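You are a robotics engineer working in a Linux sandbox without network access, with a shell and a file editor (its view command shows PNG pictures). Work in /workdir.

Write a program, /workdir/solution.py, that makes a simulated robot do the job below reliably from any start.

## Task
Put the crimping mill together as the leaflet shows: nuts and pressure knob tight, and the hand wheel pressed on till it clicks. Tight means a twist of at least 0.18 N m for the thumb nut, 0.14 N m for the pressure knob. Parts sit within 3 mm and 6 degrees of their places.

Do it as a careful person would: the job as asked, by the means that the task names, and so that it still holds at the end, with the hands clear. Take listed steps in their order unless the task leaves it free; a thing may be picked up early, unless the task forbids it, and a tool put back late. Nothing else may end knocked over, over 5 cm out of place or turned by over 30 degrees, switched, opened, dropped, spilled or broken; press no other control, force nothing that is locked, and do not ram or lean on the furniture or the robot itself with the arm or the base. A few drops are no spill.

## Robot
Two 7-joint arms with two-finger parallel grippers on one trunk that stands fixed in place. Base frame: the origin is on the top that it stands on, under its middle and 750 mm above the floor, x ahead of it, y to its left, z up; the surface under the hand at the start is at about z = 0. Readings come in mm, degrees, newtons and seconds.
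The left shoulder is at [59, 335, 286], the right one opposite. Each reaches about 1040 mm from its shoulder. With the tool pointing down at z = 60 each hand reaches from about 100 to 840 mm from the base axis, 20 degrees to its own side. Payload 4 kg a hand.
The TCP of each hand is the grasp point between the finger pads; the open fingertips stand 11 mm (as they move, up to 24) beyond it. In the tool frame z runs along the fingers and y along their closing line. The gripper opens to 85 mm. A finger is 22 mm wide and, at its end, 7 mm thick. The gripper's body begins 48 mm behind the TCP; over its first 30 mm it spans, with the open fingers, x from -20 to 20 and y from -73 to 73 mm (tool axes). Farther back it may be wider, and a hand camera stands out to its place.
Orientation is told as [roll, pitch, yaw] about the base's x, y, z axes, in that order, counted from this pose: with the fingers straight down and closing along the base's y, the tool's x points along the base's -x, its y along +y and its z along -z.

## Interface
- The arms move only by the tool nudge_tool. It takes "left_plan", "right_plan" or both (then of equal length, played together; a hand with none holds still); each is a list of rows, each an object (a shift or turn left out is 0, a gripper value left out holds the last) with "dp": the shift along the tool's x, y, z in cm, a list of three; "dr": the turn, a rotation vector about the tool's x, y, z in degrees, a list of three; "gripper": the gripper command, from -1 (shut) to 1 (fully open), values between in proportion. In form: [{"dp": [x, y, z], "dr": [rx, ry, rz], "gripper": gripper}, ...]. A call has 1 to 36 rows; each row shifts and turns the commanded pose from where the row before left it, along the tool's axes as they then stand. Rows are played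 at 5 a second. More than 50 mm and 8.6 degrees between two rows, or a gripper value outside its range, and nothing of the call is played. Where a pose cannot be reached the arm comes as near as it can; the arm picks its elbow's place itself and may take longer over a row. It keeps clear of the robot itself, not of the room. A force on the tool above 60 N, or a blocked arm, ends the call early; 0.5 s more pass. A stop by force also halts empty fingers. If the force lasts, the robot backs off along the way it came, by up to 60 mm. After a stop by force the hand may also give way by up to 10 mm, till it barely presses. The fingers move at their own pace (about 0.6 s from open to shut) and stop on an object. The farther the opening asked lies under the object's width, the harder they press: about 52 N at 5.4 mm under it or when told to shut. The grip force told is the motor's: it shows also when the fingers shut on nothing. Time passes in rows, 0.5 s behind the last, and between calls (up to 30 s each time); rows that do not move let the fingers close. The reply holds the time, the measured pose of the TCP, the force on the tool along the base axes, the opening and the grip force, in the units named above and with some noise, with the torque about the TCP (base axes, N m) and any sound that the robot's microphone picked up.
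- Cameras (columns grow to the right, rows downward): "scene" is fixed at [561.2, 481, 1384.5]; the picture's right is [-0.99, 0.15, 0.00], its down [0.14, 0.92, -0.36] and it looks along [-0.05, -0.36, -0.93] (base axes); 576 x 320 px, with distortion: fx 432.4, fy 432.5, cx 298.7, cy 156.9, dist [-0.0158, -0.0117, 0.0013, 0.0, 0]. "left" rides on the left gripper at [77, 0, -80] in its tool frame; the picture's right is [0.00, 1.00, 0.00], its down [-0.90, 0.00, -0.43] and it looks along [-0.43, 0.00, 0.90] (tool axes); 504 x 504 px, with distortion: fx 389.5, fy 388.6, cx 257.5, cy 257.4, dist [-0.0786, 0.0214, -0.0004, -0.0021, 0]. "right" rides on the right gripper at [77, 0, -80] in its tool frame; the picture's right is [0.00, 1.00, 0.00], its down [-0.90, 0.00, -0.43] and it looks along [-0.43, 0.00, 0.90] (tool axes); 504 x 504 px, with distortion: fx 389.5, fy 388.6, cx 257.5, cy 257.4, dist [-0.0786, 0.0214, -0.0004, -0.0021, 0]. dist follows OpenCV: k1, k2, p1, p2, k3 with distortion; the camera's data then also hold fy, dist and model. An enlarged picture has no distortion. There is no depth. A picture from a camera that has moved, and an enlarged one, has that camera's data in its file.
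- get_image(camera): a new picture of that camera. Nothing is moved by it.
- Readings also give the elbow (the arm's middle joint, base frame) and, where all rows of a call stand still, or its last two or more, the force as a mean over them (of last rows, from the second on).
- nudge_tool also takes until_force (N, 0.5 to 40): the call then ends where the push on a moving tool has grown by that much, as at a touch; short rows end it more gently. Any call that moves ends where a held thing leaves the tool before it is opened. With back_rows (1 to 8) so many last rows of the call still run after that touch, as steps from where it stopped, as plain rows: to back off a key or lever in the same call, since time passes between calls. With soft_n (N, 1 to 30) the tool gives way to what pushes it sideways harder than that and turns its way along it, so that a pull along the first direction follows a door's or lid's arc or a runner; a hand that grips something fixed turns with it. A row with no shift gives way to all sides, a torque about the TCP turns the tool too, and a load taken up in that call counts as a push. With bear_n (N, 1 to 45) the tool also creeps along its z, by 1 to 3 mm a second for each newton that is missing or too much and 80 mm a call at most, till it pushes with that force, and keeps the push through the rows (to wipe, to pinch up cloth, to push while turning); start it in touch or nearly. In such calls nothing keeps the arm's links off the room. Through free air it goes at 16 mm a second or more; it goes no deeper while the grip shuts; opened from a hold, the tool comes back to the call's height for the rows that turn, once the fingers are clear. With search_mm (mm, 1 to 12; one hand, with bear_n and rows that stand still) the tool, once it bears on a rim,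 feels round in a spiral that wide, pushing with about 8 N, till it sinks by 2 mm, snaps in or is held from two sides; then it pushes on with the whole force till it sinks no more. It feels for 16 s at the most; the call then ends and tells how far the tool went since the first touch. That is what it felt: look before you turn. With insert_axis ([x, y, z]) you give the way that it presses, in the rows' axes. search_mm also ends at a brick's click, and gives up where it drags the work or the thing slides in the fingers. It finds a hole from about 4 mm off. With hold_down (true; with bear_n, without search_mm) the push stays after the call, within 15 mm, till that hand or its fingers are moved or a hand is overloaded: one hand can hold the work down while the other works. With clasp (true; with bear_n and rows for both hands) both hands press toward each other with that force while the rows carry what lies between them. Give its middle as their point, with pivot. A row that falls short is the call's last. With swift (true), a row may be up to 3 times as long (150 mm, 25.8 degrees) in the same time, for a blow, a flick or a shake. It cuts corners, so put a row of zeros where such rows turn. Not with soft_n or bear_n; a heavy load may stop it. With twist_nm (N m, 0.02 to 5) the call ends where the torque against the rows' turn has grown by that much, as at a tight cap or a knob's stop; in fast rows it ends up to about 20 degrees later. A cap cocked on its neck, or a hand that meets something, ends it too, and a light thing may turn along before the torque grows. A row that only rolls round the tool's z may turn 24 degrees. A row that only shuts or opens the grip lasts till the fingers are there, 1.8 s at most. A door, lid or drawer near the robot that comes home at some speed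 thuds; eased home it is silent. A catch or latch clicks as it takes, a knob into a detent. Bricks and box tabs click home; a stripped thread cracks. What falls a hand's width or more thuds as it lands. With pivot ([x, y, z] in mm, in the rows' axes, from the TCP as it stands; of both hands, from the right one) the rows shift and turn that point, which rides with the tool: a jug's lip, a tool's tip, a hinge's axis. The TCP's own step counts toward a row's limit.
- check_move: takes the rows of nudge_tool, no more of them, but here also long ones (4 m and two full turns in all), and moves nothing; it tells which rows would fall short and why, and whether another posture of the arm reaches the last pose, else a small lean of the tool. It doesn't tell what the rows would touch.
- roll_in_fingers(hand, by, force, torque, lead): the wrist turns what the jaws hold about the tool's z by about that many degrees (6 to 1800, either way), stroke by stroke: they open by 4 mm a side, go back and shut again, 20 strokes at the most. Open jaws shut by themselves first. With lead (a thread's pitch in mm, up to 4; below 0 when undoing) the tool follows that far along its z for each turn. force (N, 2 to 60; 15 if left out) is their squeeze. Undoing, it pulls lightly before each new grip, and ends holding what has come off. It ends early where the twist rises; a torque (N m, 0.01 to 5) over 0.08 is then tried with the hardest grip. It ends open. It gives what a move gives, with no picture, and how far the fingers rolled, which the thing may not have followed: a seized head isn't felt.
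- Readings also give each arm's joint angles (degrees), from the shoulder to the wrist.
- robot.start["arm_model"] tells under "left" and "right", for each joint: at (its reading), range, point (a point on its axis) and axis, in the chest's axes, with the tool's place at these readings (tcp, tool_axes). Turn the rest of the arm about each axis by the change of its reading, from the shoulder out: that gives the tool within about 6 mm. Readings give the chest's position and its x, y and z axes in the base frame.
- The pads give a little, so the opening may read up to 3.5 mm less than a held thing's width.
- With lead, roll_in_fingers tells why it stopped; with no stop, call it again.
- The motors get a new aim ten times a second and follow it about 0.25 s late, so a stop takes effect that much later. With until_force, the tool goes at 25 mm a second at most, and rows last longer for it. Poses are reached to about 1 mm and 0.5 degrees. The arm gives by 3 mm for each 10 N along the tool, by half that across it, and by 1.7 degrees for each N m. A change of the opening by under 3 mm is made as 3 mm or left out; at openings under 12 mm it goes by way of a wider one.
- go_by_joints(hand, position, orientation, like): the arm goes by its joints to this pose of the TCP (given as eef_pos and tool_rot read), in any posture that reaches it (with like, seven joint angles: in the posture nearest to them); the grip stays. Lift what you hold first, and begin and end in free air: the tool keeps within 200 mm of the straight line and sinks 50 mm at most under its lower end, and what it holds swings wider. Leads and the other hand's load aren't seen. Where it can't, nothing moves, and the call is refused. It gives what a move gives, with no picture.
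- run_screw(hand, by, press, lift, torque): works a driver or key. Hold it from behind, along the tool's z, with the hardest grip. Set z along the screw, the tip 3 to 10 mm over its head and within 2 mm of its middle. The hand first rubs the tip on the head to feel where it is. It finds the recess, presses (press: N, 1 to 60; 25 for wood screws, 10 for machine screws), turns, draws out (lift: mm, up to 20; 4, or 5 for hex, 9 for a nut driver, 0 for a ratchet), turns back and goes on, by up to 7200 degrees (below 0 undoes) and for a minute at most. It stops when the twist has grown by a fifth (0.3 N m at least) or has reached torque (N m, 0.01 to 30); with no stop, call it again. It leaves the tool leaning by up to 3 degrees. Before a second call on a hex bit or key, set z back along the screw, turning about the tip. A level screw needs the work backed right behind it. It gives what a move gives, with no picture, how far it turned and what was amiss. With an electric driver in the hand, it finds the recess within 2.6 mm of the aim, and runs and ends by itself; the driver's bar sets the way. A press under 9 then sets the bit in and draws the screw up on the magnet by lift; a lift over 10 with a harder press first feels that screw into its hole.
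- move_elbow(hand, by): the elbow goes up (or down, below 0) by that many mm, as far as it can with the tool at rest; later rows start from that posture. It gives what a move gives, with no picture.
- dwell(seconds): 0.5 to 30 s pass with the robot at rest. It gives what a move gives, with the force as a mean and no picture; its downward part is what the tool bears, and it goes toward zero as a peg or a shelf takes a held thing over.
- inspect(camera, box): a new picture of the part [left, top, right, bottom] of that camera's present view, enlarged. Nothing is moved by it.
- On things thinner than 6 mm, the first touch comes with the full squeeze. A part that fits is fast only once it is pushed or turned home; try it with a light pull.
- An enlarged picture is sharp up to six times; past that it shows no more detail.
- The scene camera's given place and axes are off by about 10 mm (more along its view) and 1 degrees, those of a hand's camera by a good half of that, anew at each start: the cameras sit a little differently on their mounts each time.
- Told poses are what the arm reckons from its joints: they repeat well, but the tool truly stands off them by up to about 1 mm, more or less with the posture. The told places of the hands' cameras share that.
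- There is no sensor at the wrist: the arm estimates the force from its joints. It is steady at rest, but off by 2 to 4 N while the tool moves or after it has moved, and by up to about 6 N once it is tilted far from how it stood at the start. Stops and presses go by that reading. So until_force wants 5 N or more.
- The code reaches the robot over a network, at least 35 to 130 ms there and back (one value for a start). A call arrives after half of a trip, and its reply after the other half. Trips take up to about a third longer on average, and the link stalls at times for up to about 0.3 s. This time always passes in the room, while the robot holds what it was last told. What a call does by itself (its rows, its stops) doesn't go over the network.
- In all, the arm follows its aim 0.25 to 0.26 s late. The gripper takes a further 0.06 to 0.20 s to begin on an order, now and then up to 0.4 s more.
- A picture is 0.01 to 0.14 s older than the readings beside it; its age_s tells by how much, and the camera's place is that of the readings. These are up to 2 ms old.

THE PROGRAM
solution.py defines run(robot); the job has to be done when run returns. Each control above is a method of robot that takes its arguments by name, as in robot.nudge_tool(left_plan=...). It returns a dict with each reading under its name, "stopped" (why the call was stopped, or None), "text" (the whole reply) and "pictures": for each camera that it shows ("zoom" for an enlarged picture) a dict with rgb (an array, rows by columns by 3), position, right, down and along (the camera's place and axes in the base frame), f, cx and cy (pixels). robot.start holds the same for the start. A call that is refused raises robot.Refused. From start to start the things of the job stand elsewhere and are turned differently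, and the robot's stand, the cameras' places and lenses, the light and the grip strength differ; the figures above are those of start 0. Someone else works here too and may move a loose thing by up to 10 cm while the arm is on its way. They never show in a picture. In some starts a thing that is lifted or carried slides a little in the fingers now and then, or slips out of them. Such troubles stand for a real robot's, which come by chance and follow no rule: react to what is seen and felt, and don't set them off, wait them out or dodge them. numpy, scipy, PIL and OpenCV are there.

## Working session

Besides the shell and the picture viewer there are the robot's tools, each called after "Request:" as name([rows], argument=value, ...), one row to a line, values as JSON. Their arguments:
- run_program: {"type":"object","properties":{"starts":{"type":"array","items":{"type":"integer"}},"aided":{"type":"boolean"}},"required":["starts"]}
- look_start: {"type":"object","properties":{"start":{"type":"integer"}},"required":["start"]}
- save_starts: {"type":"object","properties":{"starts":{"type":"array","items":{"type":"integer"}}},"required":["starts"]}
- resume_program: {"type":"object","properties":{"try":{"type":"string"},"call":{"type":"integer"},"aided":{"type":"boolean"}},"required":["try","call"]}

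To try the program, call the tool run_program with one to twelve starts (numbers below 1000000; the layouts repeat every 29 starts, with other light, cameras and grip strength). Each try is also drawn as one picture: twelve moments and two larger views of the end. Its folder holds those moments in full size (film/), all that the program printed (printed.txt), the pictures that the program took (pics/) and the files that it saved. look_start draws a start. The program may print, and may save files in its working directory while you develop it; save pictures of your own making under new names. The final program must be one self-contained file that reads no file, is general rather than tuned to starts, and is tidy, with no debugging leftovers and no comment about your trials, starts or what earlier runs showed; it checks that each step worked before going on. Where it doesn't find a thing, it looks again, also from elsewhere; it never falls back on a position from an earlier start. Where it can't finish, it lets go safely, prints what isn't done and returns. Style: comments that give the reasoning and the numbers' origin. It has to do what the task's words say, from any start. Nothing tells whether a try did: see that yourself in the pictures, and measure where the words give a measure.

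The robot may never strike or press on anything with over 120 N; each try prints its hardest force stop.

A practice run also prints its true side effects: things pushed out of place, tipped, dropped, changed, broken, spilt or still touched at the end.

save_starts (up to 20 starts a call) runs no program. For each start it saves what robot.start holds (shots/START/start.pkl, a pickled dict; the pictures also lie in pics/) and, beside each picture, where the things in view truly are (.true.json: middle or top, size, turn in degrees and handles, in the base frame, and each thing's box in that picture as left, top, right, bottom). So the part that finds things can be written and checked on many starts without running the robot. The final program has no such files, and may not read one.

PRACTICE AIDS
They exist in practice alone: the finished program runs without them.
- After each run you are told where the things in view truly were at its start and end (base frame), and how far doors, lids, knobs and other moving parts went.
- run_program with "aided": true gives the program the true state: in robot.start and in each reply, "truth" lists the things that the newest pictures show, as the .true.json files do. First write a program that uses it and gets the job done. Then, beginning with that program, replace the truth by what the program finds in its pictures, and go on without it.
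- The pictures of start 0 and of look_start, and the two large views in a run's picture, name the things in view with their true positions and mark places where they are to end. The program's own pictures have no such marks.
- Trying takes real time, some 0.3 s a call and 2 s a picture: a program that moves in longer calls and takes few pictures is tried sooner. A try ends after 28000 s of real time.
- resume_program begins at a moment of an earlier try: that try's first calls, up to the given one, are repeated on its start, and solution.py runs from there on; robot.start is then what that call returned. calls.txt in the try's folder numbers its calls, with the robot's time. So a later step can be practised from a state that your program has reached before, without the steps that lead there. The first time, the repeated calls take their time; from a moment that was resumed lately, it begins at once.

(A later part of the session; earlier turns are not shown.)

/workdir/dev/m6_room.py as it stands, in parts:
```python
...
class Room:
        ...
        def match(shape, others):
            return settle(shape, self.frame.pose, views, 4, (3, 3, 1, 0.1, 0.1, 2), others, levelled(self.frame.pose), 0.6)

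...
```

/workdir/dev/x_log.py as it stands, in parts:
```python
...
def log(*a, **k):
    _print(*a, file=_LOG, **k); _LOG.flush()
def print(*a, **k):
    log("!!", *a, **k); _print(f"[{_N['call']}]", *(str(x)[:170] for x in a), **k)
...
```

```bash
cd /workdir/runs && for k in "paper guide"; do for d in 029_* 030_*; do echo "$d"; grep -v '^      #' $d/log.txt | awk -v k="$k" '/^== /{on=index($0,k)>0} on && /inserted|seat |SLID|^!!|plan/{print}' | cut -c1-150; done; done | head -190
```

```text
029_start58
   plan paper guide  right cost 2.1 drop 1.0 tilt 6 lean 5 hold 1.00
   inserted [ 0.09 -0.64  0.52 -0.11 -0.23  0.34]
   seat paper guide off [-0.06  0.19 -0.96 -1.76 -0.28  0.61] 4 [(0.96, 228, 49.8), (0.94, 250, 50.5), (0.71, 318, 52.7)]
   plan paper guide  right cost 4.7 drop 1.0 tilt 32 lean 30 hold 0.57
   load firm 0.74 n 258 slid 0.91 SLID moved [-2.15  0.15  3.66  0.13  0.41 -0.09]
   load firm 0.70 n 260 slid 0.87 SLID moved [-2.03  0.14  3.55  0.09  0.34 -0.1 ]
!! Trying again: the paper guide stops 4.7 mm short of its seat.
   plan paper guide PARK [470.  45.   4.] right cost 26.7 drop 0.0 tilt 30 lean 20 hold 0.39
   load firm 0.44 n 268 slid 0.81 SLID moved [ 0.07  0.18  5.32  0.03 -5.73  0.03]
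   load firm 0.43 n 264 slid 0.82 SLID moved [ 0.04  0.16  5.51  0.04 -6.01  0.06]
   plan paper guide PARK [470.  45.  10.] right cost 12.2 drop 0.0 tilt 49 lean 40 hold 0.29
   plan paper guide  left cost 0.0 drop 1.0 tilt 0 lean 0 hold 1.00
   load firm 0.78 n 126 slid 0.94 SLID moved [-1.64  0.03  1.49  0.02  1.61  0.02]
   inserted [-0.61  0.06  1.46  0.03  0.17  0.06]
   seat paper guide off [-0.34  0.34  0.29  0.01 -1.25  0.13] 4 [(0.96, 236, 50.8), (0.95, 230, 50.0), (0.92, 254, 51.8)]
029_start59
029_start60
   plan paper guide  right cost 0.6 drop 0.0 tilt 1 lean 0 hold 0.85
   inserted [-0.19  0.12 -0.12 -0.31 -0.09  0.23]
   seat paper guide off [-0.21  0.28 -0.52 -0.65  0.27 -0.27] 4 [(0.98, 218, 50.2), (0.97, 222, 50.8), (0.63, 246, 53.2)]
   plan paper guide PARK [445. 115.   4.] right cost 24.0 drop 0.0 tilt 10 lean 10 hold 0.43
   plan paper guide PARK [445. 115.  10.] right cost 10.8 drop 0.0 tilt 43 lean 45 hold 0.28
   plan paper guide  right cost 0.1 drop 1.0 tilt 1 lean 0 hold 1.00
   inserted [-0.33  0.59  0.9  -0.21  0.17 -0.16]
   seat paper guide off [-0.26  0.26 -0.05  0.58  0.48 -0.28] 4 [(0.99, 222, 49.7), (0.98, 228, 50.5), (0.66, 250, 53.0)]
029_start62
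029_start64
   plan paper guide  right cost 0.0 drop 1.0 tilt 0 lean 0 hold 1.00
   inserted [ 0.   -0.12  1.55 -0.02 -0.16 -0.29]
   seat paper guide off [-0.45 -0.23  0.38 -1.82  1.5   0.29] 4 [(0.85, 248, 51.1), (0.83, 224, 50.6), (0.6, 318, 53.1)]
   plan paper guide  right cost 0.4 drop 1.0 tilt 1 lean 0 hold 1.00
   load firm 0.78 n 134 slid 0.90 SLID moved [-0.86  0.06  1.22 -0.04  0.4  -0.24]
   inserted [-0.43 -0.21  0.92  0.17  0.14 -0.17]
   seat paper guide off [-0.47 -0.   -0.13 -1.44  1.03  0.12] 4 [(0.87, 238, 50.4), (0.86, 290, 51.0), (0.59, 250, 54.1)]
029_start68
029_start73
   plan paper guide  left cost 1.7 drop 1.0 tilt 2 lean 0 hold 1.00
   inserted [ 0.05  0.08  1.9  -0.21  0.06  0.03]
   seat paper guide off [ 0.52  0.06  0.06 -0.32 -0.55 -0.27] 4 [(0.96, 224, 50.9), (0.96, 220, 50.4), (0.69, 243, 52.7)]
   plan paper guide  right cost 1.7 drop 1.0 tilt 20 lean 20 hold 0.99
   inserted [ 0.17  0.06  0.98 -0.1   0.1  -0.19]
   seat paper guide off [ 0.38  0.18  0.33  0.1   0.44 -0.01] 4 [(0.97, 236, 50.7), (0.96, 236, 50.4), (0.65, 320, 55.0)]
029_start74
   plan paper guide  right cost 1.6 drop 1.0 tilt 6 lean 5 hold 1.00
   load firm 0.82 n 126 slid 0.94 SLID moved [-1.32  0.01  1.28 -0.07  1.34 -0.12]
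   inserted [ 0.45 -0.19  1.17  0.15 -0.14  0.29]
   seat paper guide off [ 0.4  -0.13  0.31 -2.08 -0.68  0.33] 4 [(0.94, 282, 50.9), (0.87, 230, 49.9), (0.73, 257, 52.7)]
   plan paper guide  right cost 3.9 drop 0.0 tilt 20 lean 20 hold 0.63
   inserted [-0.26  0.08  0.51  0.18  0.    0.19]
   seat paper guide off [ 0.1   0.36 -0.4   0.46 -0.51 -0.13] 4 [(0.99, 270, 51.5), (0.99, 188, 50.2), (0.98, 272, 52.9)]
029_start77
   plan paper guide  right cost 1.1 drop 1.0 tilt 10 lean 10 hold 1.00
   load firm 0.64 n 134 slid 0.90 SLID moved [  6.09   0.21   3.66   0.05 -18.46   0.13]
   load firm 0.76 n 130 slid 0.85 SLID moved [  6.45   0.09   2.96  -0.07 -18.65  -0.1 ]
   inserted [ 0.13 -0.18  1.   -0.13 -0.03 -0.13]
   seat paper guide off [ 0.12  0.96 -1.18 -0.73 -0.29  0.1 ] 4 [(0.86, 220, 49.3), (0.8, 242, 50.7), (0.62, 240, 52.3)]
   plan paper guide  right cost 1.8 drop 1.0 tilt 22 lean 20 hold 0.99
   load firm 0.59 n 137 slid 0.95 SLID moved [-0.65  0.14  4.11 -0.04 -1.41  0.19]
   load firm 0.60 n 136 slid 0.91 SLID moved [-0.58  0.17  3.79 -0.04 -1.04  0.09]
   inserted [-0.08 -0.17  0.63  0.19 -0.01 -0.22]
   seat paper guide off [-0.13 -0.76 -0.76 -0.37 -0.45  0.08] 4 [(0.88, 224, 49.6), (0.81, 236, 50.3), (0.49, 320, 54.9)]
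029_start80
030_start109
   plan paper guide  right cost 0.0 drop 1.0 tilt 0 lean 0 hold 1.00 w 8
!! TEST DROP paper guide [ 581. -212.  106.]
!! Trying again: the paper guide has left the fingers.
   plan paper guide PARK 0[600. 125.  15.] right cost 13.0 drop 0.0 tilt 45 lean 45 hold 0.32 w 38
   load firm 0.75 n 254 slid 0.89 SLID moved [-4.96 -0.01  3.49  0.02  4.02  0.02]
!! Trying again: the paper guide isn't seen where it lay.
   plan paper guide PARK 90[600. 125.   9.] left cost 15.6 drop 0.0 tilt 1 lean 5 hold 0.69 w 38
   plan paper guide  left cost 7.9 drop 1.0 tilt 54 lean 35 hold 0.32 w 38
   inserted [ 0.1   0.53  0.32  0.06 -0.25  0.23]
   seat paper guide off [ 0.25  0.39 -0.45  0.05 -1.25  0.22] 4 [(0.98, 206, 50.1), (0.42, 288, 54.2), (0.29, 292, 55.6)]
   plan paper guide PARK 90[ 625. -170.    4.] right cost 20.6 drop 0.0 tilt 1 lean 0 hold 0.56 w 38
   load firm 0.55 n 306 slid 0.65 SLID moved [-4.89  0.13  2.98  0.01  6.21 -0.03]
   load firm 0.52 n 306 slid 0.70 SLID moved [-4.32  0.11  2.6   0.01  5.47  0.02]
   plan paper guide PARK 0[ 625. -170.   10.] right cost 10.2 drop 0.0 tilt 53 lean 40 hold 0.31 w 38
   load firm 0.72 n 264 slid 0.82 SLID moved [-2.21  0.08  3.36  0.03 -1.86  0.03]
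!! Trying again: the paper guide isn't seen where it lay.
   plan paper guide PARK 0[ 620. -180.   10.] right cost 13.1 drop 0.0 tilt 54 lean 35 hold 0.31 w 38
   load firm 0.67 n 262 slid 0.81 SLID moved [-2.36  0.04  3.65 -0.06 -1.63  0.14]
   plan paper guide  right cost 1.6 drop 1.0 tilt 1 lean 0 hold 1.00 w 8
   load firm 0.73 n 132 slid 0.84 SLID moved [-1.69  0.25  2.54  0.04 -2.68 -0.2 ]
   load firm 0.77 n 136 slid 0.85 SLID moved [-1.78  0.11  0.81 -0.13  0.8  -0.05]
   inserted [ 0.09  0.06  0.18 -0.31 -0.23  0.25]
   seat paper guide off [ 0.54  0.47 -0.79 -0.91 -0.03  0.  ] 4 [(0.94, 230, 49.5), (0.91, 264, 50.4), (0.76, 318, 51.9)]
030_start111
   plan paper guide  left cost 0.1 drop 0.5 tilt 1 lean 0 hold 1.00 w 8
   load firm 0.67 n 138 slid 0.82 SLID moved [-1.14 -0.01  1.26 -0.09  0.01  0.07]
   inserted [-0.27 -0.29  0.82  0.04 -0.29  0.03]
   seat paper guide off [-0.44 -0.35  0.49 -1.03  2.86  0.41] 4 [(0.78, 312, 51.0), (0.78, 228, 49.8), (0.51, 318, 55.7)]
   plan paper guide PARK 90[580.  45.   4.] right cost 25.6 drop 0.0 tilt 40 lean 40 hold 0.30 w 38
   plan paper guide PARK 0[290.  55.  10.] left cost 11.3 drop 0.0 tilt 51 lean 40 hold 0.30 w 38
   load firm 0.74 n 270 slid 0.83 SLID moved [-3.43  0.03  1.91  0.01  5.34  0.03]
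   plan paper guide  left cost 0.4 drop 1.0 tilt 2 lean 0 hold 1.00 w 8
   load firm 0.69 n 142 slid 0.84 SLID moved [-0.79  0.02  2.71 -0.28 -2.47 -0.08]
   load firm 0.71 n 140 slid 0.84 SLID moved [-0.58  0.03  1.87 -0.36 -1.16 -0.05]
   inserted [-0.27 -0.17 -0.08  0.07 -0.24 -0.19]
   seat paper guide off [-0.13 -0.39 -1.11 -0.37  0.39 -0.65] 4 [(0.91, 230, 49.6), (0.83, 236, 50.7), (0.53, 318, 58.1)]
030_start113
   plan paper guide  right cost 7.3 drop 1.0 tilt 54 lean 15 hold 0.40 w 38
!! TEST DROP paper guide [380. -12. 130.]
!! Trying again: the paper guide has left the fingers.
   plan paper guide PARK 0[280. -75.  10.] left cost 10.8 drop 0.0 tilt 54 lean 35 hold 0.32 w 38
   load firm 0.73 n 266 slid 0.84 SLID moved [-5.9  -0.08  1.96 -0.01 10.17  0.07]
   plan paper guide  left cost 0.1 drop 1.0 tilt 1 lean 0 hold 1.00 w 8
   load firm 0.64 n 140 slid 0.87 SLID moved [-1.99 -0.09  3.37 -0.36 -1.73  0.13]
   load firm 0.70 n 140 slid 0.88 SLID moved [-1.85 -0.11  3.18 -0.35 -1.57  0.12]
   inserted [-0.08  1.06  2.73  0.13  0.01  0.08]
   seat paper guide off [ 0.29  0.04  0.91  2.31 -0.71  0.05] 4 [(0.74, 318, 54.5), (0.73, 318, 55.6), (0.71, 304, 51.7)]
   plan paper guide PARK 90[295. -90.   4.] left cost 22.2 drop 0.0 tilt 1 lean 0 hold 0.56 w 38
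   load firm 0.50 n 310 slid 0.68 SLID moved [-3.04 -0.25  2.51 -0.42  6.92  0.39]
   load firm 0.50 n 309 slid 0.71 SLID moved [-3.31 -0.27  2.96 -0.42  6.41  0.41]
   plan paper guide PARK 0[ 540. -135.   10.] right cost 11.9 drop 0.0 tilt 49 lean 40 hold 0.29 w 38
   load firm 0.22 n 258 slid 0.85 SLID moved [ 0.34  0.02  5.63  0.08 -1.92 -0.02]
   load firm 0.23 n 256 slid 0.90 SLID moved [ 0.59  0.02  5.38 -0.05 -2.01 -0.05]
   plan paper guide  right cost 0.0 drop 1.0 tilt 0 lean 0 hold 1.00 w 8
!! Trying again: the paper guide has left the fingers.
   plan paper guide  left cost 0.3 drop 1.0 tilt 1 lean 0 hold 1.00 w 8
   load firm 0.70 n 140 slid 0.92 SLID moved [-1.53  0.23  3.3   0.04 -1.7  -0.41]
   load firm 0.69 n 134 slid 0.93 SLID moved [-1.48  0.19  3.18  0.02 -1.45 -0.36]
   inserted [-0.06  0.91  2.86  0.37  0.01 -0.01]
   seat paper guide off [ 0.68  0.07  0.8   3.01 -1.21  0.  ] 4 [(0.73, 318, 53.8), (0.71, 318, 54.9), (0.7, 294, 51.3)]
030_start88
   plan paper guide  right cost 0.2 drop 1.0 tilt 1 lean 0 hold 1.00 w 8
   inserted [ 0.08 -0.13  1.07  0.34  0.21  0.09]
   seat paper guide off [-0.17  0.06  0.23 -0.63  0.96  0.02] 4 [(0.91, 252, 51.1), (0.91, 230, 50.3), (0.72, 258, 53.4)]
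   plan paper guide  right cost 6.9 drop 0.8 tilt 50 lean 15 hold 0.33 w 38
   load firm 0.78 n 266 slid 0.92 SLID moved [-4.72 -0.01  2.92  0.02  5.42  0.04]
   inserted [-0.06  0.1   0.78  0.15 -0.26 -0.05]
   seat paper guide off [-0.13 -0.3  -0.29  0.08 -0.99 -0.11] 12 [(0.76, 662, 50.6), (0.72, 910, 51.4), (0.36, 864, 56.5)]
030_start90
   plan paper guide  right cost 0.1 drop 1.0 tilt 1 lean 0 hold 1.00 w 8
   inserted [ 0.37 -0.13  1.19 -0.13  0.17 -0.29]
   seat paper guide off [ 0.22  0.72 -0.82  0.3   0.53 -0.07] 4 [(0.91, 224, 49.8), (0.89, 254, 50.9), (0.53, 258, 53.6)]
   plan paper guide  right cost 0.4 drop 0.0 tilt 2 lean 0 hold 0.95 w 8
   load firm 0.82 n 138 slid 0.92 SLID moved [-0.62  0.01  3.84 -0.04 -4.69  0.27]
   inserted [ 0.44 -0.48  1.2  -0.04  0.02 -0.16]
   seat paper guide off [-0.12  1.01 -0.87  0.84 -0.32 -0.02] 4 [(0.92, 224, 49.8), (0.84, 252, 51.2), (0.55, 318, 57.8)]
030_start92
   plan paper guide  right cost 0.1 drop 1.0 tilt 2 lean 0 hold 1.00 w 8
   load firm 0.69 n 136 slid 0.89 SLID moved [-2.03  0.24  2.4   0.01  2.6   0.27]
   load firm 0.65 n 136 slid 0.89 SLID moved [-2.04  0.2   2.45  0.02  2.52  0.19]
   inserted [-0.09 -0.36 -0.37 -0.01 -0.1   0.11]
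   seat paper guide off [-0.27 -0.41 -0.37  0.61  0.76  0.11] 4 [(0.94, 230, 50.1), (0.94, 226, 49.3), (0.68, 320, 53.2)]
   plan paper guide PARK 90[445. -90.   4.] right cost 22.7 drop 0.0 tilt 3 lean 0 hold 0.26 w 38
   load firm 0.54 n 262 slid 0.85 SLID moved [-4.07  0.18  3.56 -0.06  6.37 -0.03]
   load firm 0.57 n 262 slid 0.85 SLID moved [-4.06  0.19  3.52 -0.06  6.44 -0.01]
   plan paper guide PARK 0[445. -90.  10.] right cost 10.5 drop 0.0 tilt 43 lean 45 hold 0.28 w 38
   plan paper guide  right cost 0.1 drop 1.0 tilt 1 lean 0 hold 1.00 w 8
   load firm 0.70 n 139 slid 0.93 SLID moved [-2.01  0.26  2.69 -0.01  0.73  0.22]
   load firm 0.69 n 137 slid 0.90 SLID moved [-1.76  0.23  2.25  0.08  1.11  0.17]
   inserted [-0.55  0.17 -0.21 -0.29 -0.34  0.1 ]
   seat paper guide off [-0.38 -0.32 -0.21 -0.82 -0.53  0.24] 4 [(0.89, 234, 50.4), (0.88, 230, 49.5), (0.52, 248, 55.4)]
030_start93
   plan paper guide  right cost 0.1 drop 0.1 tilt 2 lean 0 hold 1.00 w 8
!! TEST DROP paper guide [ 637. -330.   88.]
!! Trying again: the paper guide has left the fingers.
   plan paper guide  right cost 1.6 drop 1.0 tilt 2 lean 0 hold 1.00 w 8
   load firm 0.44 n 137 slid 0.97 SLID moved [-1.64  0.02  4.9   0.01  1.53  0.07]
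   load firm 0.50 n 140 slid 0.89 SLID moved [-1.33  0.07  4.48 -0.    1.1  -0.09]
   inserted [-0.27 -0.45 -0.26 -0.11  0.45  0.05]
   seat paper guide off [-0.23  0.55 -1.18  0.76 -0.59 -0.03] 4 [(0.9, 218, 49.5), (0.81, 226, 50.7), (0.56, 318, 55.9)]
!! Trying again: no grip is found for the paper guide.
!! Trying again: no grip is found for the paper guide.
!! Trying again: no grip is found for the paper guide.
!! Trying again: no grip is found for the paper guide.
!! Trying again: no grip is found for the paper guide.
!! Trying again: no grip is found for the paper guide.
!! Stopped: no grip is found for the paper guide
!! missing ['paper guide', 'low bearing', 'low bearing', 'lower roller', 'middle bearing', 'middle bearing', 'upper roller', 'top bearing', 'top beari
030_start94
   plan paper guide  right cost 0.1 drop 1.0 tilt 1 lean 0 hold 1.00 w 8
!! TEST DROP paper guide [399.  48. 130.]
!! Trying again: the paper guide has left the fingers.
   plan paper guide  left cost 0.4 drop 0.0 tilt 5 lean 5 hold 1.00 w 8
   inserted [ 0.23 -0.78  0.42 -0.48  0.08 -0.06]
   seat paper guide off [ 0.07 -0.06 -1.02  0.22  0.91  0.06] 4 [(0.95, 220, 49.4), (0.91, 248, 50.4), (0.57, 252, 54.1)]
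   plan paper guide  right cost 0.9 drop 0.0 tilt 8 lean 5 hold 0.93 w 8
   inserted [-0.47 -0.39  0.37  0.11  0.19  0.24]
   seat paper guide off [-0.09 -0.25 -0.63 -0.66 -1.52  0.06] 4 [(0.93, 232, 50.0), (0.84, 250, 51.5), (0.6, 250, 54.4)]
030_start97
   plan paper guide  right cost 0.1 drop 1.0 tilt 1 lean 0 hold 1.00 w 8
   load firm 0.56 n 136 slid 0.96 SLID moved [-1.18 -0.17  4.58  0.09  0.14 -0.14]
   load firm 0.57 n 138 slid 0.96 SLID moved [-1.03 -0.16  4.34  0.14  0.4  -0.08]
   inserted [ 0.29 -0.47 -0.42  0.01 -0.08  0.01]
   seat paper guide off [ 0.06 -0.46 -0.22  0.38 -0.84 -0.01] 4 [(0.96, 232, 50.0), (0.95, 230, 49.2), (0.49, 248, 54.6)]
   plan paper guide  right cost 0.2 drop 0.3 tilt 1 lean 0 hold 1.00 w 8
   inserted [ 0.2   0.45  0.97  0.23 -0.06  0.02]
```

```bash
cd /workdir/dev && cat m2_fit.py && cat m3_arm.py
```

```text
# ---------------------------------------------------------------- matching shapes to pictures
class View:
    """An undistorted picture, the pose of its camera (x right, y down, z along) and what blocks its sight."""

    def __init__(self, rgb, focal, centre, camera, blockers=()):
        self.rgb, self.focal, self.centre = rgb, focal, np.array(centre, float)
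        self.camera, self.blockers = camera, list(blockers)
        self.size = np.array(rgb.shape[1::-1])
        # The root lifts the edges within black parts to the strength of those within pale ones.
        self.levels = [cv2.GaussianBlur(16 * np.sqrt(rgb.astype(np.float32) + 10), (0, 0), 0.9)]

    def white(self):
        """The colour of the table: that of the brighter ones among the pixels that have little colour."""
        pixels = self.rgb[::4, ::4].reshape(-1, 3).astype(np.float32)
        order = np.argsort(pixels.min(1) - 0.5 * np.ptp(pixels, axis=1))
        return np.median(pixels[order[-len(order) // 5:]], axis=0) + 1

    def level(self, n):
        while len(self.levels) <= n:
            self.levels.append(cv2.GaussianBlur(self.levels[-1], (0, 0), 0.8 * 2 ** (len(self.levels) - 1) * 1.7))
        return self.levels[n]

    def project(self, points):
        local = carry(inverse(self.camera), points)
        return self.focal * local[..., :2] / np.maximum(local[..., 2:], 1.0) + self.centre

    def ray(self, pixels):
        pixels = np.asarray(pixels, float)
        local = np.concatenate([(pixels - self.centre) / self.focal, np.ones(pixels.shape[:-1] + (1,))], -1)
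        return local @ self.camera[:3, :3].T

    def on_plane(self, pixels, height):
        ray, eye = self.ray(pixels), self.camera[:3, 3]
        return eye + ray * (height - eye[2]) / np.minimum(ray[..., 2:], -1e-3)

    def scale_at(self, point):
        """Pixels for each mm at this point."""
        return self.focal / max(carry(inverse(self.camera), point)[2], 1.0)

    def shows(self, points, others=(), border=4):
        pixels = self.project(points)
        seen = ((pixels > border) & (pixels < self.size - border)).all(1)
        for shape, pose in [*self.blockers, *others]:
            back = inverse(pose)
            seen[seen] = shape.entry(carry(back, self.camera[:3, 3]), carry(back, points[seen]), 0.4) >= 1
        return seen

    def uncovered(self, others, floor):
        """A mask that is 0 where the hand shows, or what of the others rises above the floor."""
        mask = np.ones(self.rgb.shape[:2], np.uint8)
        for shape, pose in [*self.blockers, *others]:
            for corners in shape.corners * (not shape.backdrop):
                corners = carry(pose, corners)
                if corners[:, 2].max() > floor + 2:
                    cv2.fillConvexPoly(mask, cv2.convexHull(np.rint(self.project(corners)).astype(np.int32)), 0)
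        return mask

    def edges_of(self, shape, pose, others=()):
        """The shape's edge points that this view shows (own axes) and the edges' normals in the picture."""
        points, tangents = shape.edges_from(carry(inverse(pose), self.camera[:3, 3]))
        seen = self.shows(carry(pose, points), others)
        points, tangents = points[seen], tangents[seen]
        along = unit(self.project(carry(pose, points + 0.1 * tangents)) - self.project(carry(pose, points)))
        return points, np.c_[-along[:, 1], along[:, 0]]

    def steps_across(self, pixels, normals, reach):
        """The four strongest steps in colour within reach px across each edge point: (offsets, strengths)."""
        level = int(np.clip(np.log2(reach / 6), 0, 3))
        stride, count = 2.0 ** level, int(np.ceil(reach / 2 ** level)) + 2
        offsets = np.arange(-count, count + 1) * stride
        line = pixels[:, None] + offsets[None, :, None] * normals[:, None]
        along = np.c_[normals[:, 1], -normals[:, 0]][:, None] * stride
        profile = sum(cv2.remap(self.level(level), (line + k * along).astype(np.float32), None, cv2.INTER_LINEAR,
                                borderMode=cv2.BORDER_REPLICATE) for k in (-1.5, 0, 1.5)) / 3
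        slope = np.linalg.norm(profile[:, 2:] - profile[:, :-2], axis=2) / 2
        before, here, after = slope[:, :-2], slope[:, 1:-1], slope[:, 2:]
        strength = np.where((here >= before) & (here > after), here, 0)
        place = offsets[2:-2] + stride * np.clip((after - before) / (2 * (2 * here - before - after) + 1e-6), -1, 1)
        best = np.argsort(-strength, axis=1)[:, :4]
        return np.take_along_axis(place, best, 1), np.take_along_axis(strength, best, 1)


FAINT, PLAIN = 1.2, 6.0     # slopes of the lifted picture: what grain gives, and what a plain edge gives at least


class Fit:
    """A pose that was matched; support is the share of the edges in view that lie on a step in colour.

    In it, edges count less than by their number where many run the same way.
    """

    def __init__(self, pose, support=0.0, count=0, information=None):
        self.pose, self.support, self.count, self.information = pose, support, count, information


def fit_edges(shape, pose, views, reach, spread, others=(), expected=None):
    """Moves the shape till its edges lie on the pictures' edges, from within reach mm.

    spread is how far the pose may well lie from the expected one: mm and degrees, in that pose's axes,
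    or a 6 x 6 information matrix. A seventh unknown lets the shape swell or shrink by some 0.2 mm, as rounded
    edges and glare make it seem to; else that would pass for a change of its distance.
    """
    expected = pose if expected is None else expected
    prior = np.eye(7) / 0.2 ** 2
    prior[:6, :6] = spread if np.ndim(spread) == 2 else np.diag(1 / np.square(np.array(spread, float)))
    scales = [view.scale_at(pose[:3, 3]) for view in views]
    reaches = [reach]
    while reaches[-1] > max(3 / max(scales), 2.5 * shape.rough):
        reaches.append(reaches[-1] / 2)
    swell = 0.0
    for reach in reaches + reaches[-1:]:
        found = []
        for view, scale in zip(views, scales):
            points, normals = view.edges_of(shape, pose, others)
            if len(points):
                outward = (points - shape.middle) / shape.radius
                pixels, window = view.project(carry(pose, points + swell * outward)), max(reach * scale, 2.5)
                found.append((view, points, outward, normals, pixels, window, *view.steps_across(pixels, normals, window)))
        if not found:
            return Fit(pose)
        for _ in range(3):
            information, pull, agreeing, shares = np.zeros((7, 7)), np.zeros(7), [], []
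            for view, points, outward, normals, pixels, window, places, strengths in found:
                to_camera = inverse(view.camera) @ pose
                local = carry(to_camera, points + swell * outward)
                now = view.focal * local[:, :2] / local[:, 2:] + view.centre
                misses = places - ((now - pixels) * normals).sum(1)[:, None]
                # Steps beyond the plain strength count a little more, so that an outline wins over its shadow.
                sure = np.clip((strengths - FAINT) / (PLAIN - FAINT), 0, 1)
                liking = sure * np.maximum(strengths / PLAIN, 1) ** 0.3 * np.exp(-2 * (misses / window) ** 2)
                pick = np.arange(len(points)), liking.argmax(1)
                miss = misses[pick]
                weight = sure[pick] / (1 + (miss / (0.3 * window)) ** 2) ** 2
                # Neighbouring points share their errors, so each counts as if it were 0.5 windows off.
                weight /= (0.5 * window) ** 2
                push = np.c_[normals, -(normals * local[:, :2]).sum(1) / local[:, 2]] * view.focal / local[:, 2:]
                push = push @ to_camera[:3, :3]
                slopes = np.c_[push, np.cross(points, push) * np.pi / 180, (push * outward).sum(1)]
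                information += slopes.T @ (slopes * weight[:, None])
                pull += slopes.T @ (weight * miss)
                allowed = max(1.2, shape.rough * view.focal / local[:, 2].mean())
                agreeing.append((np.sqrt(sure) * (np.abs(misses) < allowed)).max(1))
                ways = np.rint(np.arctan2(*normals.T) * 6 / np.pi).astype(int) % 6
                shares.append(np.maximum(np.bincount(ways)[ways], 12) ** -0.5)
            step = np.linalg.solve(information + prior, pull - prior @ np.r_[twist_of(inverse(expected) @ pose), swell])
            pose, swell = pose @ small_move(step[:6]), swell + step[6]
    agreeing = np.concatenate(agreeing)
    return Fit(pose, np.average(agreeing, weights=np.concatenate(shares)), len(agreeing), information[:6, :6])


def settle(shape, pose, views, reach, spread, others=(), expected=None, enough=0.8):
    """fit_edges, begun again from beside its result while that helps, since edges side by side pass for one another."""
    expected = pose if expected is None else expected
    best = fit_edges(shape, pose, views, reach, spread, others, expected)
    while best.support < enough:
        tries = [fit_edges(shape, best.pose @ shift(0.75 * reach * side * axis), views, reach, spread, others, expected)
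                 for axis in np.eye(3) for side in SIDES]
        better = max(tries, key=lambda fit: fit.support)
        if better.support < best.support + 0.02:
            break
        best = better
    return best


# ---------------------------------------------------------------- the arms
UPPER_ARM, FOREARM, WRIST = 421.0, 314.4, 309.5     # from the arm model; WRIST is from the wrist's middle to the TCP
FINGERS_DOWN = turn(EY, 180)
NOMINAL_MOUNT = shift(77, 0, -79.7) @ turn(EZ, 90) @ turn(EX, -25.49)
REST_JOINTS = [-36, 20, 0, 85, 0, 75, 0]    # the same for both arms, which are mirrored
ROW_TURN = 7.8      # degrees; a row may turn 8.6, and the first one also makes up for the arm's lag


class Trouble(Exception):
    """A step did not work; the text tells what was seen or felt."""


class Impasse(Trouble):
    """A trouble that beginning the step afresh would not mend."""


class Link:
    """The robot and its latest readings."""

    def __init__(self, robot):
        self.robot, self.readings, self.sounds = robot, dict(robot.start), []

    def call(self, control, **arguments):
        try:
            reply = getattr(self.robot, control)(**arguments)
        except self.robot.Refused as refusal:
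            raise Trouble(f"{control} was refused: {refusal}") from refusal
        self.readings.update(reply)
        self.sounds += [reply["heard"]] if reply.get("heard") else []
        return reply


@functools.cache
def pointing_down(*tilts):
    """Turns of the tool: straight down or tilted so much to eight sides, and each of these at all headings."""
    leans = [np.eye(4)] + [turn(turn(EZ, way)[:3, 0], tilt) for tilt in tilts for way in range(0, 360, 45)]
    return np.array([lean @ turn(EZ, yaw) @ FINGERS_DOWN for lean in leans for yaw in range(0, 360, 20)])


def wrist_of(poses):
    return poses[..., :3, 3] - WRIST * poses[..., :3, 2]


def dot(a, b):
    return (a * b).sum(-1)


def tilt_of(poses):
    return np.degrees(np.arccos(np.clip(-poses[..., 2, 2], -1, 1)))


def wrist_roll(poses, forearms):
    """The angle of the last joint: that of the tool's -y from the wrist's bending axis."""
    z, back = poses[..., :3, 2], -poses[..., :3, 1]
    hinge = unit(np.cross(forearms, z))
    return np.degrees(np.arctan2(dot(np.cross(hinge, back), z), dot(hinge, back)))


def beyond(value, easy, most):
    """A cost that is 0 as far as easy, 2 at most, and endless past it."""
    share = (value - easy) / (most - easy)
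    return np.where(share > 1, np.inf, 2 * np.maximum(share, 0) ** 2)


class Hand:
    """One arm with its gripper and its camera."""

    def __init__(self, link, side):
        self.link, self.side, self.outward = link, side, 1 if side == "left" else -1
        points = link.readings["arm_model"][side]["point"]
        self.shoulder = np.add(link.readings["chest position"], (*points[0][:2], points[1][2]))
        self.lens = link.readings["pictures"][side]
        self.mount = np.eye(4)      # by which the camera sits off its told pose
        self.offset = np.zeros(3)   # from the told TCP to the one that follows from the camera's steadier pose
        self.aim = self.pose        # the commanded pose, from which the rows count
        self.leaflet = None         # its pose, once it is known: nothing else stands as high as the upper arm goes
        self.load, self.faces = None, None      # the thing in the fingers, and by which faces they hold it
        self.taken = self.load_pose = None      # its pose in the tool's axes: as it was taken, and as last seen
        # At rest the hand stands 36 degrees to its own side, clear of all that the other one does.
        self.rest = shift(self.shoulder + (360, 265 * self.outward, 80)) @ turn(EZ, 180 + 36 * self.outward) @ FINGERS_DOWN

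    def reading(self, name):
        return np.array(self.link.readings[f"{self.side}_{name}"], float)

    @property
    def pose(self):
        pose = shift(self.reading("eef_pos") + self.offset)
        pose[:3, :3] = Rotation.from_euler("xyz", self.reading("tool_rot"), degrees=True).as_matrix()
        return pose @ FINGERS_DOWN

    @property
    def opening(self):
        return float(self.reading("width"))

    def outline(self):
        """Points all over the hand and what it holds, in the tool's axes."""
        points = hand_shape(round(self.opening)).skin
        return np.vstack([points, carry(self.load_pose, self.load.kind.shape.skin)]) if self.load else points

    # -------- reach
    def forearms(self, wrists):
        """The forearm's direction for each place of the wrist, with the elbow on top."""
        line = wrists - self.shoulder
        length = np.clip(np.linalg.norm(line, axis=-1, keepdims=True), 200, UPPER_ARM + FOREARM - 1)
        ahead = unit(line)
        along = (UPPER_ARM ** 2 - FOREARM ** 2 + length ** 2) / (2 * length)
        return unit((length - along) * ahead - np.sqrt(UPPER_ARM ** 2 - along ** 2) * unit(EZ - ahead[..., 2:] * ahead))

    def headroom(self, wrists):
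        """By how much the arm clears the leaflet. It is 100 mm thick near the shoulder, and 120 farther out."""
        if self.leaflet is None:
            return np.full(wrists.shape[:-1], np.inf)
        board, half = LEAFLET.shape.boxes[0]
        shoulder, elbows, wrists = (carry(inverse(self.leaflet @ board), points) for points in (
            self.shoulder, wrists - FOREARM * self.forearms(wrists), wrists))
        axis = [(shoulder + share * (elbows - shoulder), 50 if share < 0.4 else 60) for share in np.arange(0.15, 1, 0.07)]
        axis += [(elbows + share * (wrists - elbows), 60) for share in np.arange(0, 1, 0.15)]
        return np.min([np.linalg.norm(point - np.clip(point, -half, half), axis=-1) - radius for point, radius in axis], 0)

    def elbow_astray(self):
        wrist = wrist_of(self.pose)
        return np.linalg.norm(wrist - FOREARM * self.forearms(wrist) - self.reading("elbow"))

    def strain(self, poses):
        """What it costs to hold each pose; endless where a joint is at its end or the arm is too near something."""
        wrists = wrist_of(poses)
        forearms, z = self.forearms(wrists), poses[..., :3, 2]
        length = np.linalg.norm(wrists - self.shoulder, axis=-1)
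        bend = np.degrees(np.arccos(np.clip(dot(forearms, z), -1, 1)))
        elbow_axis = unit(np.cross(EZ, wrists - self.shoulder))
        twist = np.degrees(np.arccos(np.clip(dot(unit(np.cross(forearms, z)), elbow_axis), -1, 1)))
        across = -np.minimum(self.outward * wrists[..., 1], self.outward * poses[..., 1, 3])
        from_other_arm = np.min([np.linalg.norm((wrists + ahead * z - self.shoulder * (1, -1, 1))[..., :2], axis=-1)
                                 for ahead in (0, 210)], axis=0)
        # The elbow's range leaves 245 to 735 mm; the wrist bends by 117 degrees and rolls by 175. A straight wrist
        # is kept away from, since the joints before and behind it then spin.
        return (beyond(length, 670, 728) + beyond(-length, -320, -262) + beyond(bend, 95, 112) + beyond(-bend, -30, -12)
                + beyond(twist, 70, 115) + beyond(np.abs(wrist_roll(poses, forearms)), 125, 166)
                + beyond(across, 150, 340) + beyond(-from_other_arm, -240, -150) + beyond(-self.headroom(wrists), -50, -6))

    def can_screw(self, poses):
        """Whether the tool points straight down, with room left in the wrist for a thread's first half turn."""
        return (tilt_of(poses) < 2) & (wrist_roll(poses, self.forearms(wrist_of(poses))) < -10)

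    def links(self, pose):
        """Points along the forearm and the wrist, with the tool at this pose."""
        wrist = wrist_of(pose)
        return np.vstack([np.linspace(wrist - FOREARM * self.forearms(wrist), wrist, 8),
                          np.linspace(wrist, wrist + 140 * pose[:3, 2], 4)])

    def way_to(self, goal, relief):
        """Poses from here to the goal, over all that stands between; the wrist rolls the way that its stop leaves open."""
        start = self.aim
        share = np.linspace(0, 1, 81)[:, None]
        wrists = wrist_of(start) + share * (wrist_of(goal) - wrist_of(start))
        line = wrists - self.shoulder
        least = min(290, *np.linalg.norm(line[[0, -1]], axis=1))
        flat = np.maximum(np.linalg.norm(line[:, :2], axis=1), np.sqrt(np.maximum(least ** 2 - line[:, 2] ** 2, 0)))
        wrists[:, :2] = self.shoulder[:2] + unit(line[:, :2]) * flat[:, None]
        z = unit(start[:3, 2] + share * (goal[:3, 2] - start[:3, 2]))
        forearms = self.forearms(wrists)
        true_roll = wrist_roll(start, unit(wrist_of(start) - self.reading("elbow")))
        first = true_roll + wrap(wrist_roll(start, forearms[0]) - true_roll)
        rolls = first + share[:, 0] * (wrist_roll(goal, forearms[-1]) - first)
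        poses = np.array([upright(np.cross(axis, forearm), axis, wrist + WRIST * axis) @ turn(EZ, roll)
                          for wrist, axis, forearm, roll in zip(wrists, z, forearms, rolls)])
        # Near its ends the way keeps 12 mm off everything, and between them, where the arm cuts corners, 30 mm.
        outline, tcps = self.outline(), poses[:, :3, 3]
        tight, wide = (np.array([relief.lift(carry(pose, outline), room) + room for pose in poses]) for room in (12, 30))
        from_ends = np.min([np.linalg.norm((tcps - tcps[end])[:, :2], axis=1) for end in (0, -1)], axis=0)
        heights = tcps[:, 2] + np.maximum(tight + (wide - tight) * np.clip(from_ends / 50 - 0.4, 0, 1), 0)
        for _ in range(400):    # pulls the way tight over what it has to clear
            heights[1:-1] = np.maximum(heights[1:-1], (heights[:-2] + heights[2:]) / 2)
        poses[:, 2, 3] = heights
        kept = [poses[0]]
        for pose, following in zip(poses[1:], poses[2:]):
            distance, angle = apart(kept[-1], following)
            if distance > 35 or angle > ROW_TURN:
                kept.append(pose)
        way = [start]
        for pose in (*kept, poses[-1], goal):
            if max(apart(way[-1], pose)) > 0.01:
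                way += steps_between(way[-1], pose, 36)
        return way[1:]

    # -------- motion
    def call(self, control, **arguments):
        """Works a control, and notices at once when the load has gone from the fingers."""
        reply = self.link.call(control, **arguments)
        if self.load and (self.opening < self.faces.width / 2 - 1.5 or "left the tool" in (reply.get("stopped") or "")):
            thing, self.load, self.aim = self.load, None, self.pose
            thing.pose, thing.lost = self.pose @ self.load_pose, True
            raise Trouble(f"the {thing.kind.name} has left the fingers")
        return reply

    def nudge(self, rows, **options):
        return self.call("nudge_tool", **{f"{self.side}_plan": rows}, **options)

    def follow(self, poses, **options):
        """Goes through the poses; returns why the robot stopped, or None."""
        poses = list(poses)
        while poses:
            poses = steps_between(self.aim, poses[0], 40) + poses[1:]   # the arm may have fallen short of the last one
            part, poses = poses[:35], poses[35:]
            twists = [twist_of(inverse(a) @ b) for a, b in zip([self.aim, *part], part)]
            reply = self.nudge([{"dp": (t[:3] / 10).tolist(), "dr": t[3:].tolist()} for t in twists] + [{}], **options)
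            # The joints stick anywhere within half a mm of their aim, so only what lasts of a miss is made up for.
            distance, angle = apart(part[-1], self.pose)
            trusted = distance < 1.5 and angle < 1 and not reply["stopped"]
            self.aim = part[-1] @ small_move(twist_of(inverse(part[-1]) @ self.pose) / 4) if trusted else self.pose
            if reply["stopped"]:
                return reply["stopped"]
        return None

    def glide(self, goal, stride=20.0, **options):
        """Goes straight to the goal in rows of stride mm at most; returns why the robot stopped, or None."""
        return self.follow(steps_between(self.aim, goal, stride), **options)

    def head_for(self, goal, relief):
        """Follows the way to the goal. Where the arm passes low over the leaflet, the elbow is raised every few rows."""
        way = np.reshape(self.way_to(goal, relief), (-1, 4, 4))
        for n, leg in enumerate(np.split(way, np.flatnonzero(self.headroom(wrist_of(way)) < 40)[::5])):
            if n and self.elbow_astray() > 40:
                self.raise_elbow()
            stopped = self.follow(leg)
            if stopped:
                raise Trouble(f"the {self.side} hand was stopped on its way: {stopped}")

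    def travel(self, goal, relief):
        """Goes to the goal through free air."""
        for _ in range(3):
            self.head_for(goal, relief)
            distance, angle = apart(self.pose, goal)
            arrived = distance < 3 and angle < 1.5
            # An elbow that has sunk to the side could touch what the way was planned over.
            if not arrived or self.elbow_astray() > (40 if self.headroom(wrist_of(goal)) < 60 else 120):
                self.raise_elbow()
            if arrived:
                return
        raise Trouble(f"the {self.side} hand stays {distance:.0f} mm and {angle:.0f} degrees short of its goal")

    def go_home(self, relief):
        """Goes to rest, and there into the posture that strain() reckons with: the shoulder faces the hand."""
        self.head_for(self.rest, relief)
        if apart(self.pose, self.rest)[0] > 10 or np.abs(self.reading("joint angles") - REST_JOINTS).max() > 60:
            self.link.call("go_by_joints", hand=self.side, position=self.rest[:3, 3].tolist(),
                           orientation=[0, 0, heading(-self.rest[:3, 0])], like=REST_JOINTS)
        self.raise_elbow()

    def push(self, step):
        """Moves the aim by a step (base axes) even though the tool can't follow, and reads the force at rest."""
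        return self.nudge([{"dp": (step @ self.aim[:3, :3] / 10).tolist()}, {}, {}])

    def ease(self, way):
        """Takes back what the arm has been strained by, till less than 3 N push the tool this way."""
        for _ in range(8):
            force = self.reading("wrist_force") @ way
            if force < 3:
                break
            self.push(0.6 * force * way)    # arm and pads together give by 0.6 to 1 mm for each N
        self.aim = self.pose

    def raise_elbow(self):
        self.call("move_elbow", hand=self.side, by=300)
        self.aim = self.pose

    def open_to(self, opening):
        self.nudge([{"gripper": float(np.clip(opening / 42.5 - 1, -1, 1))}])

    # -------- sight
    def look(self, point=None, field=None):
        """A picture of all that the camera sees, or enlarged on a field (mm) round a point."""
        size = np.array(self.lens["rgb"].shape[1::-1])
        middle, half = size / 2, size / 2
        if point is not None:
            local = carry(inverse(self.pose @ NOMINAL_MOUNT @ self.mount), point)
            slope = local[:2] / max(local[2], 1)
            bent = 1 + self.lens["dist"][0] * min(slope @ slope, 1)
            half = np.clip(self.lens["f"] * field / 2 / max(local[2], 1), size / 12, size / 2)
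            middle = np.clip((self.lens["cx"], self.lens["cy"]) + self.lens["f"] * slope * bent, half, size - half)
        return self.picture(np.r_[middle - half, middle + half])

    def panorama(self):
        """All that the camera sees at twice the sharpness, joined from four enlarged quarters."""
        size = np.array(self.lens["rgb"].shape[1::-1])
        tiles = [self.picture(np.r_[corner, corner + 0.54 * size]) for corner in 0.46 * size * np.array(list(np.ndindex(2, 2)))]
        focal, whole = 2 * self.lens["f"], tuple(2 * size + 40)
        centre, total, weights = np.array(whole) / 2, 0.0, 1e-6
        for tile in tiles:
            scale = focal / tile.focal
            move = np.c_[scale * np.eye(2), centre - scale * tile.centre]
            fade = np.outer(*(np.minimum(np.arange(n), np.arange(n)[::-1]) for n in tile.size[::-1])).astype(np.float32)
            weight = cv2.warpAffine(fade, move, whole)[..., None] + 1e-3 * cv2.warpAffine(
                np.ones_like(fade), move, whole, borderValue=1e-2)[..., None]
            total += weight * cv2.warpAffine(tile.rgb, move, whole, borderMode=cv2.BORDER_REPLICATE)
            weights += weight
        view = View(np.rint(total / weights).astype(np.uint8), focal, centre, tiles[0].camera, tiles[0].blockers)
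        view.told = tiles[0].told
        return view

    def picture(self, box):
        picture = self.call("inspect", camera=self.side, box=[int(round(v)) for v in box])["pictures"]["zoom"]
        told = upright(picture["down"], picture["along"], picture["position"])
        tool = told @ inverse(NOMINAL_MOUNT)
        change = tool[:3, 3] - self.pose[:3, 3]
        self.offset, self.aim = self.offset + change, shift(change) @ self.aim
        view = View(picture["rgb"], picture["f"], (picture["cx"], picture["cy"]), told @ self.mount,
                    [(hand_shape(round(self.opening), False), tool)])
        view.told, view.tool = told, tool
        return view


def steps_between(start, goal, stride):
    twist = twist_of(inverse(start) @ goal)
    count = int(np.ceil(max(np.linalg.norm(twist[:3]) / stride, np.linalg.norm(twist[3:]) / ROW_TURN, 1e-6)))
    return [start @ small_move(twist * (n + 1) / count) for n in range(count)]
```

```bash
cd /workdir/runs && cat > /tmp/stat.py <<'E'
import re,glob,collections
S=collections.defaultdict(list); I=collections.defaultdict(list)
for d in sorted(glob.glob('029_*')+glob.glob('030_*')):
    kind=None
    for l in open(d+'/log.txt'):
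        m=re.match(r'== (.*) at call',l)
        if m: kind=m[1]
        m=re.match(r'   seat (.*) off \[(.*?)\] (\d+) \[\((.*?),',l)
        if m:
            t=[float(x) for x in m[2].split()]
            S[m[1]].append((float(m[4]),int(m[3]),round(t[2],1),d[9:]))
        m=re.match(r'   inserted \[(.*?)\]',l)
        if m: I[kind].append(round(float(m[1].split()[2]),1))
for k,v in S.items():
    print(k,len(v)); print('   ',' '.join(f"{a:.2f}/{n}/{z}" for a,n,z,d in sorted(v)[:16]),'... median',sorted(v)[len(v)//2][0])
    print('    z range',min(z for _,_,z,_ in v),max(z for _,_,z,_ in v),' ins',sorted(I[k]))
E
python3 /tmp/stat.py
```

```text
feed table 22
    0.14/12/0.3 0.19/12/-1.4 0.19/12/-0.1 0.19/12/-0.1 0.20/12/-0.1 0.21/12/0.8 0.81/4/-0.1 0.83/4/0.3 0.84/4/0.4 0.85/4/0.0 0.85/4/0.2 0.86/4/0.4 0.87/4/-0.1 0.87/4/0.1 0.88/4/0.1 0.90/4/0.1 ... median 0.86
    z range -1.4 0.8  ins [-0.2, -0.1, 0.0, -0.0, 0.1, 0.1, 0.1, 0.2, 0.2, 0.3, 0.3, 0.3, 0.4, 0.5, 0.5, 0.7]
delivery table 15
    0.89/4/-0.3 0.89/4/-0.3 0.91/4/-0.3 0.92/4/-0.2 0.92/4/-0.1 0.92/4/-0.0 0.93/4/-0.5 0.93/4/-0.2 0.94/4/-0.3 0.94/4/-0.2 0.95/4/-0.1 0.98/4/-0.4 0.98/4/-0.2 0.98/4/-0.0 0.99/4/-0.3 ... median 0.93
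    z range -0.5 -0.0  ins [-0.3, -0.1, -0.1, -0.1, -0.1, -0.1, -0.1, 0.0, 0.1, 0.2, 0.2, 0.3, 0.3, 0.6, 0.6]
paper guide 29
    0.73/4/0.8 0.74/4/0.9 0.76/12/-0.3 0.78/4/0.5 0.85/4/0.4 0.86/4/-1.2 0.86/4/0.6 0.87/4/-0.1 0.88/4/-0.8 0.89/4/-0.2 0.90/4/-1.2 0.91/4/-1.1 0.91/4/-0.8 0.91/4/0.2 0.92/4/-0.9 0.93/4/-0.6 ... median 0.92
    z range -1.2 0.9  ins [-0.4, -0.4, -0.3, -0.2, -0.1, -0.1, 0.2, 0.3, 0.4, 0.4, 0.5, 0.5, 0.6, 0.8, 0.8, 0.9, 0.9, 1.0, 1.0, 1.0, 1.1, 1.2, 1.2, 1.2, 1.5, 1.6, 1.9, 2.7, 2.9]
low bearing 26
    0.65/48/-0.1 0.68/48/0.3 0.69/48/-0.2 0.70/24/0.4 0.71/48/0.1 0.71/48/0.4 0.73/48/-0.2 0.73/48/0.4 0.74/24/0.2 0.75/48/0.0 0.75/48/0.7 0.76/24/0.5 0.77/48/-0.1 0.77/48/0.0 0.78/48/0.1 0.79/48/-0.1 ... median 0.77
    z range -0.2 1.4  ins [-0.1, 0.1, 0.2, 0.3, 0.4, 0.5, 0.7, 0.7, 0.8, 0.8, 0.9, 8.8, 9.3, 9.3, 11.0, 11.4, 12.4, 12.5, 12.6, 12.6, 13.0, 13.2, 13.6, 14.3, 14.3, 15.1]
lower roller 12
    0.68/24/0.6 0.74/22/-0.4 0.79/22/0.3 0.79/24/1.0 0.80/24/-0.3 0.81/22/-0.1 0.82/22/-0.3 0.85/22/-0.8 0.85/24/-0.1 0.85/24/0.2 0.86/24/-0.6 0.87/24/-0.3 ... median 0.82
    z range -0.8 1.0  ins [9.4, 9.4, 9.7, 9.8, 9.8, 9.9, 10.1, 10.2, 10.3, 10.5]
middle bearing 24
    0.61/20/0.1 0.72/20/1.4 0.79/40/0.3 0.80/20/1.6 0.81/40/0.4 0.82/40/-0.3 0.83/20/0.4 0.84/40/-0.2 0.84/40/-0.1 0.85/40/-0.1 0.86/40/0.1 0.87/40/-0.1 0.87/40/0.1 0.89/20/1.7 0.90/20/0.7 0.90/40/0.1 ... median 0.87
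    z range -0.3 1.7  ins [1.0, 1.8, 1.9, 2.0, 2.3, 2.4, 2.5, 2.7, 2.7, 2.7, 2.8, 2.9, 3.0, 3.0, 3.0, 3.2, 3.3, 3.3, 3.3, 3.3, 3.3, 3.4, 3.4, 3.5]
upper roller 12
    0.60/13/0.9 0.74/13/1.4 0.81/15/0.6 0.83/15/1.0 0.84/13/0.5 0.84/15/0.3 0.84/15/0.4 0.84/15/0.7 0.86/15/0.5 0.86/15/0.9 0.88/13/1.6 0.90/13/0.3 ... median 0.84
    z range 0.3 1.6  ins [-0.0, 0.1, 0.2, 0.4, 0.4, 0.5, 0.5, 0.5, 0.8, 0.8, 0.8, 1.0]
top bearing 26
    0.80/33/10.9 0.81/11/0.3 0.81/11/1.5 0.85/11/-0.2 0.86/33/10.9 0.87/11/-0.1 0.88/11/-0.0 0.89/11/0.1 0.89/11/0.2 0.91/11/-0.1 0.92/11/-0.1 0.92/11/0.8 0.93/11/-0.3 0.93/11/-0.3 0.93/11/0.2 0.93/11/0.8 ... median 0.93
    z range -0.3 10.9  ins [1.8, 4.9, 5.6, 6.2, 6.3, 6.5, 6.6, 6.6, 6.6, 6.7, 6.7, 6.7, 6.7, 6.7, 6.8, 6.8, 6.9, 6.9, 7.1, 7.1, 7.1, 7.2, 7.5, 7.6, 8.9]
pressure bar 11
    0.75/10/1.2 0.76/5/1.2 0.79/5/0.3 0.79/5/1.5 0.79/5/1.8 0.80/5/0.7 0.80/5/1.5 0.82/10/0.6 0.83/5/0.4 0.90/5/1.2 0.99/5/0.9 ... median 0.8
    z range 0.3 1.8  ins [0.7, 0.8, 1.1, 1.2, 1.2, 1.4, 1.4, 1.5, 1.7, 1.8, 1.8]
yoke 11
    0.83/9/0.1 0.84/9/-0.1 0.87/9/-0.0 0.89/9/-0.2 0.89/9/0.2 0.89/9/0.2 0.91/9/0.0 0.93/9/0.0 0.93/9/0.2 0.96/9/0.2 0.98/9/-0.2 ... median 0.89
    z range -0.2 0.2  ins [-0.3, -0.0, -0.0, 0.1, 0.2, 0.2, 0.2, 0.2, 0.3, 0.3, 0.4]
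thumb nut 40
    0.42/18/-0.7 0.42/18/-0.7 0.43/18/-0.6 0.44/18/-0.8 0.44/18/3.9 0.45/18/2.2 0.48/18/-1.9 0.59/12/-1.9 0.74/6/0.3 0.75/6/0.0 0.81/18/-3.8 0.82/18/-4.2 0.84/18/-4.0 0.86/6/-0.1 0.87/18/-4.0 0.89/6/0.2 ... median 0.91
    z range -4.2 3.9  ins [0.1, 5.4, 5.5, 5.6, 5.6, 5.7, 5.8, 5.8, 5.8, 5.9, 6.0, 6.1, 6.1, 6.2, 6.3, 6.3, 6.4, 6.5, 6.5, 6.7, 6.7, 6.7]
pressure knob 10
    0.83/5/1.2 0.88/5/0.0 0.88/5/0.2 0.88/5/0.7 0.91/5/0.5 0.94/5/-0.2 0.97/5/-0.7 0.98/5/0.4 0.98/5/0.6 0.99/5/-0.1 ... median 0.94
    z range -0.7 1.2  ins [5.0, 5.4, 5.5, 5.6, 5.8, 5.8, 5.8, 6.0, 6.8, 7.3]
```

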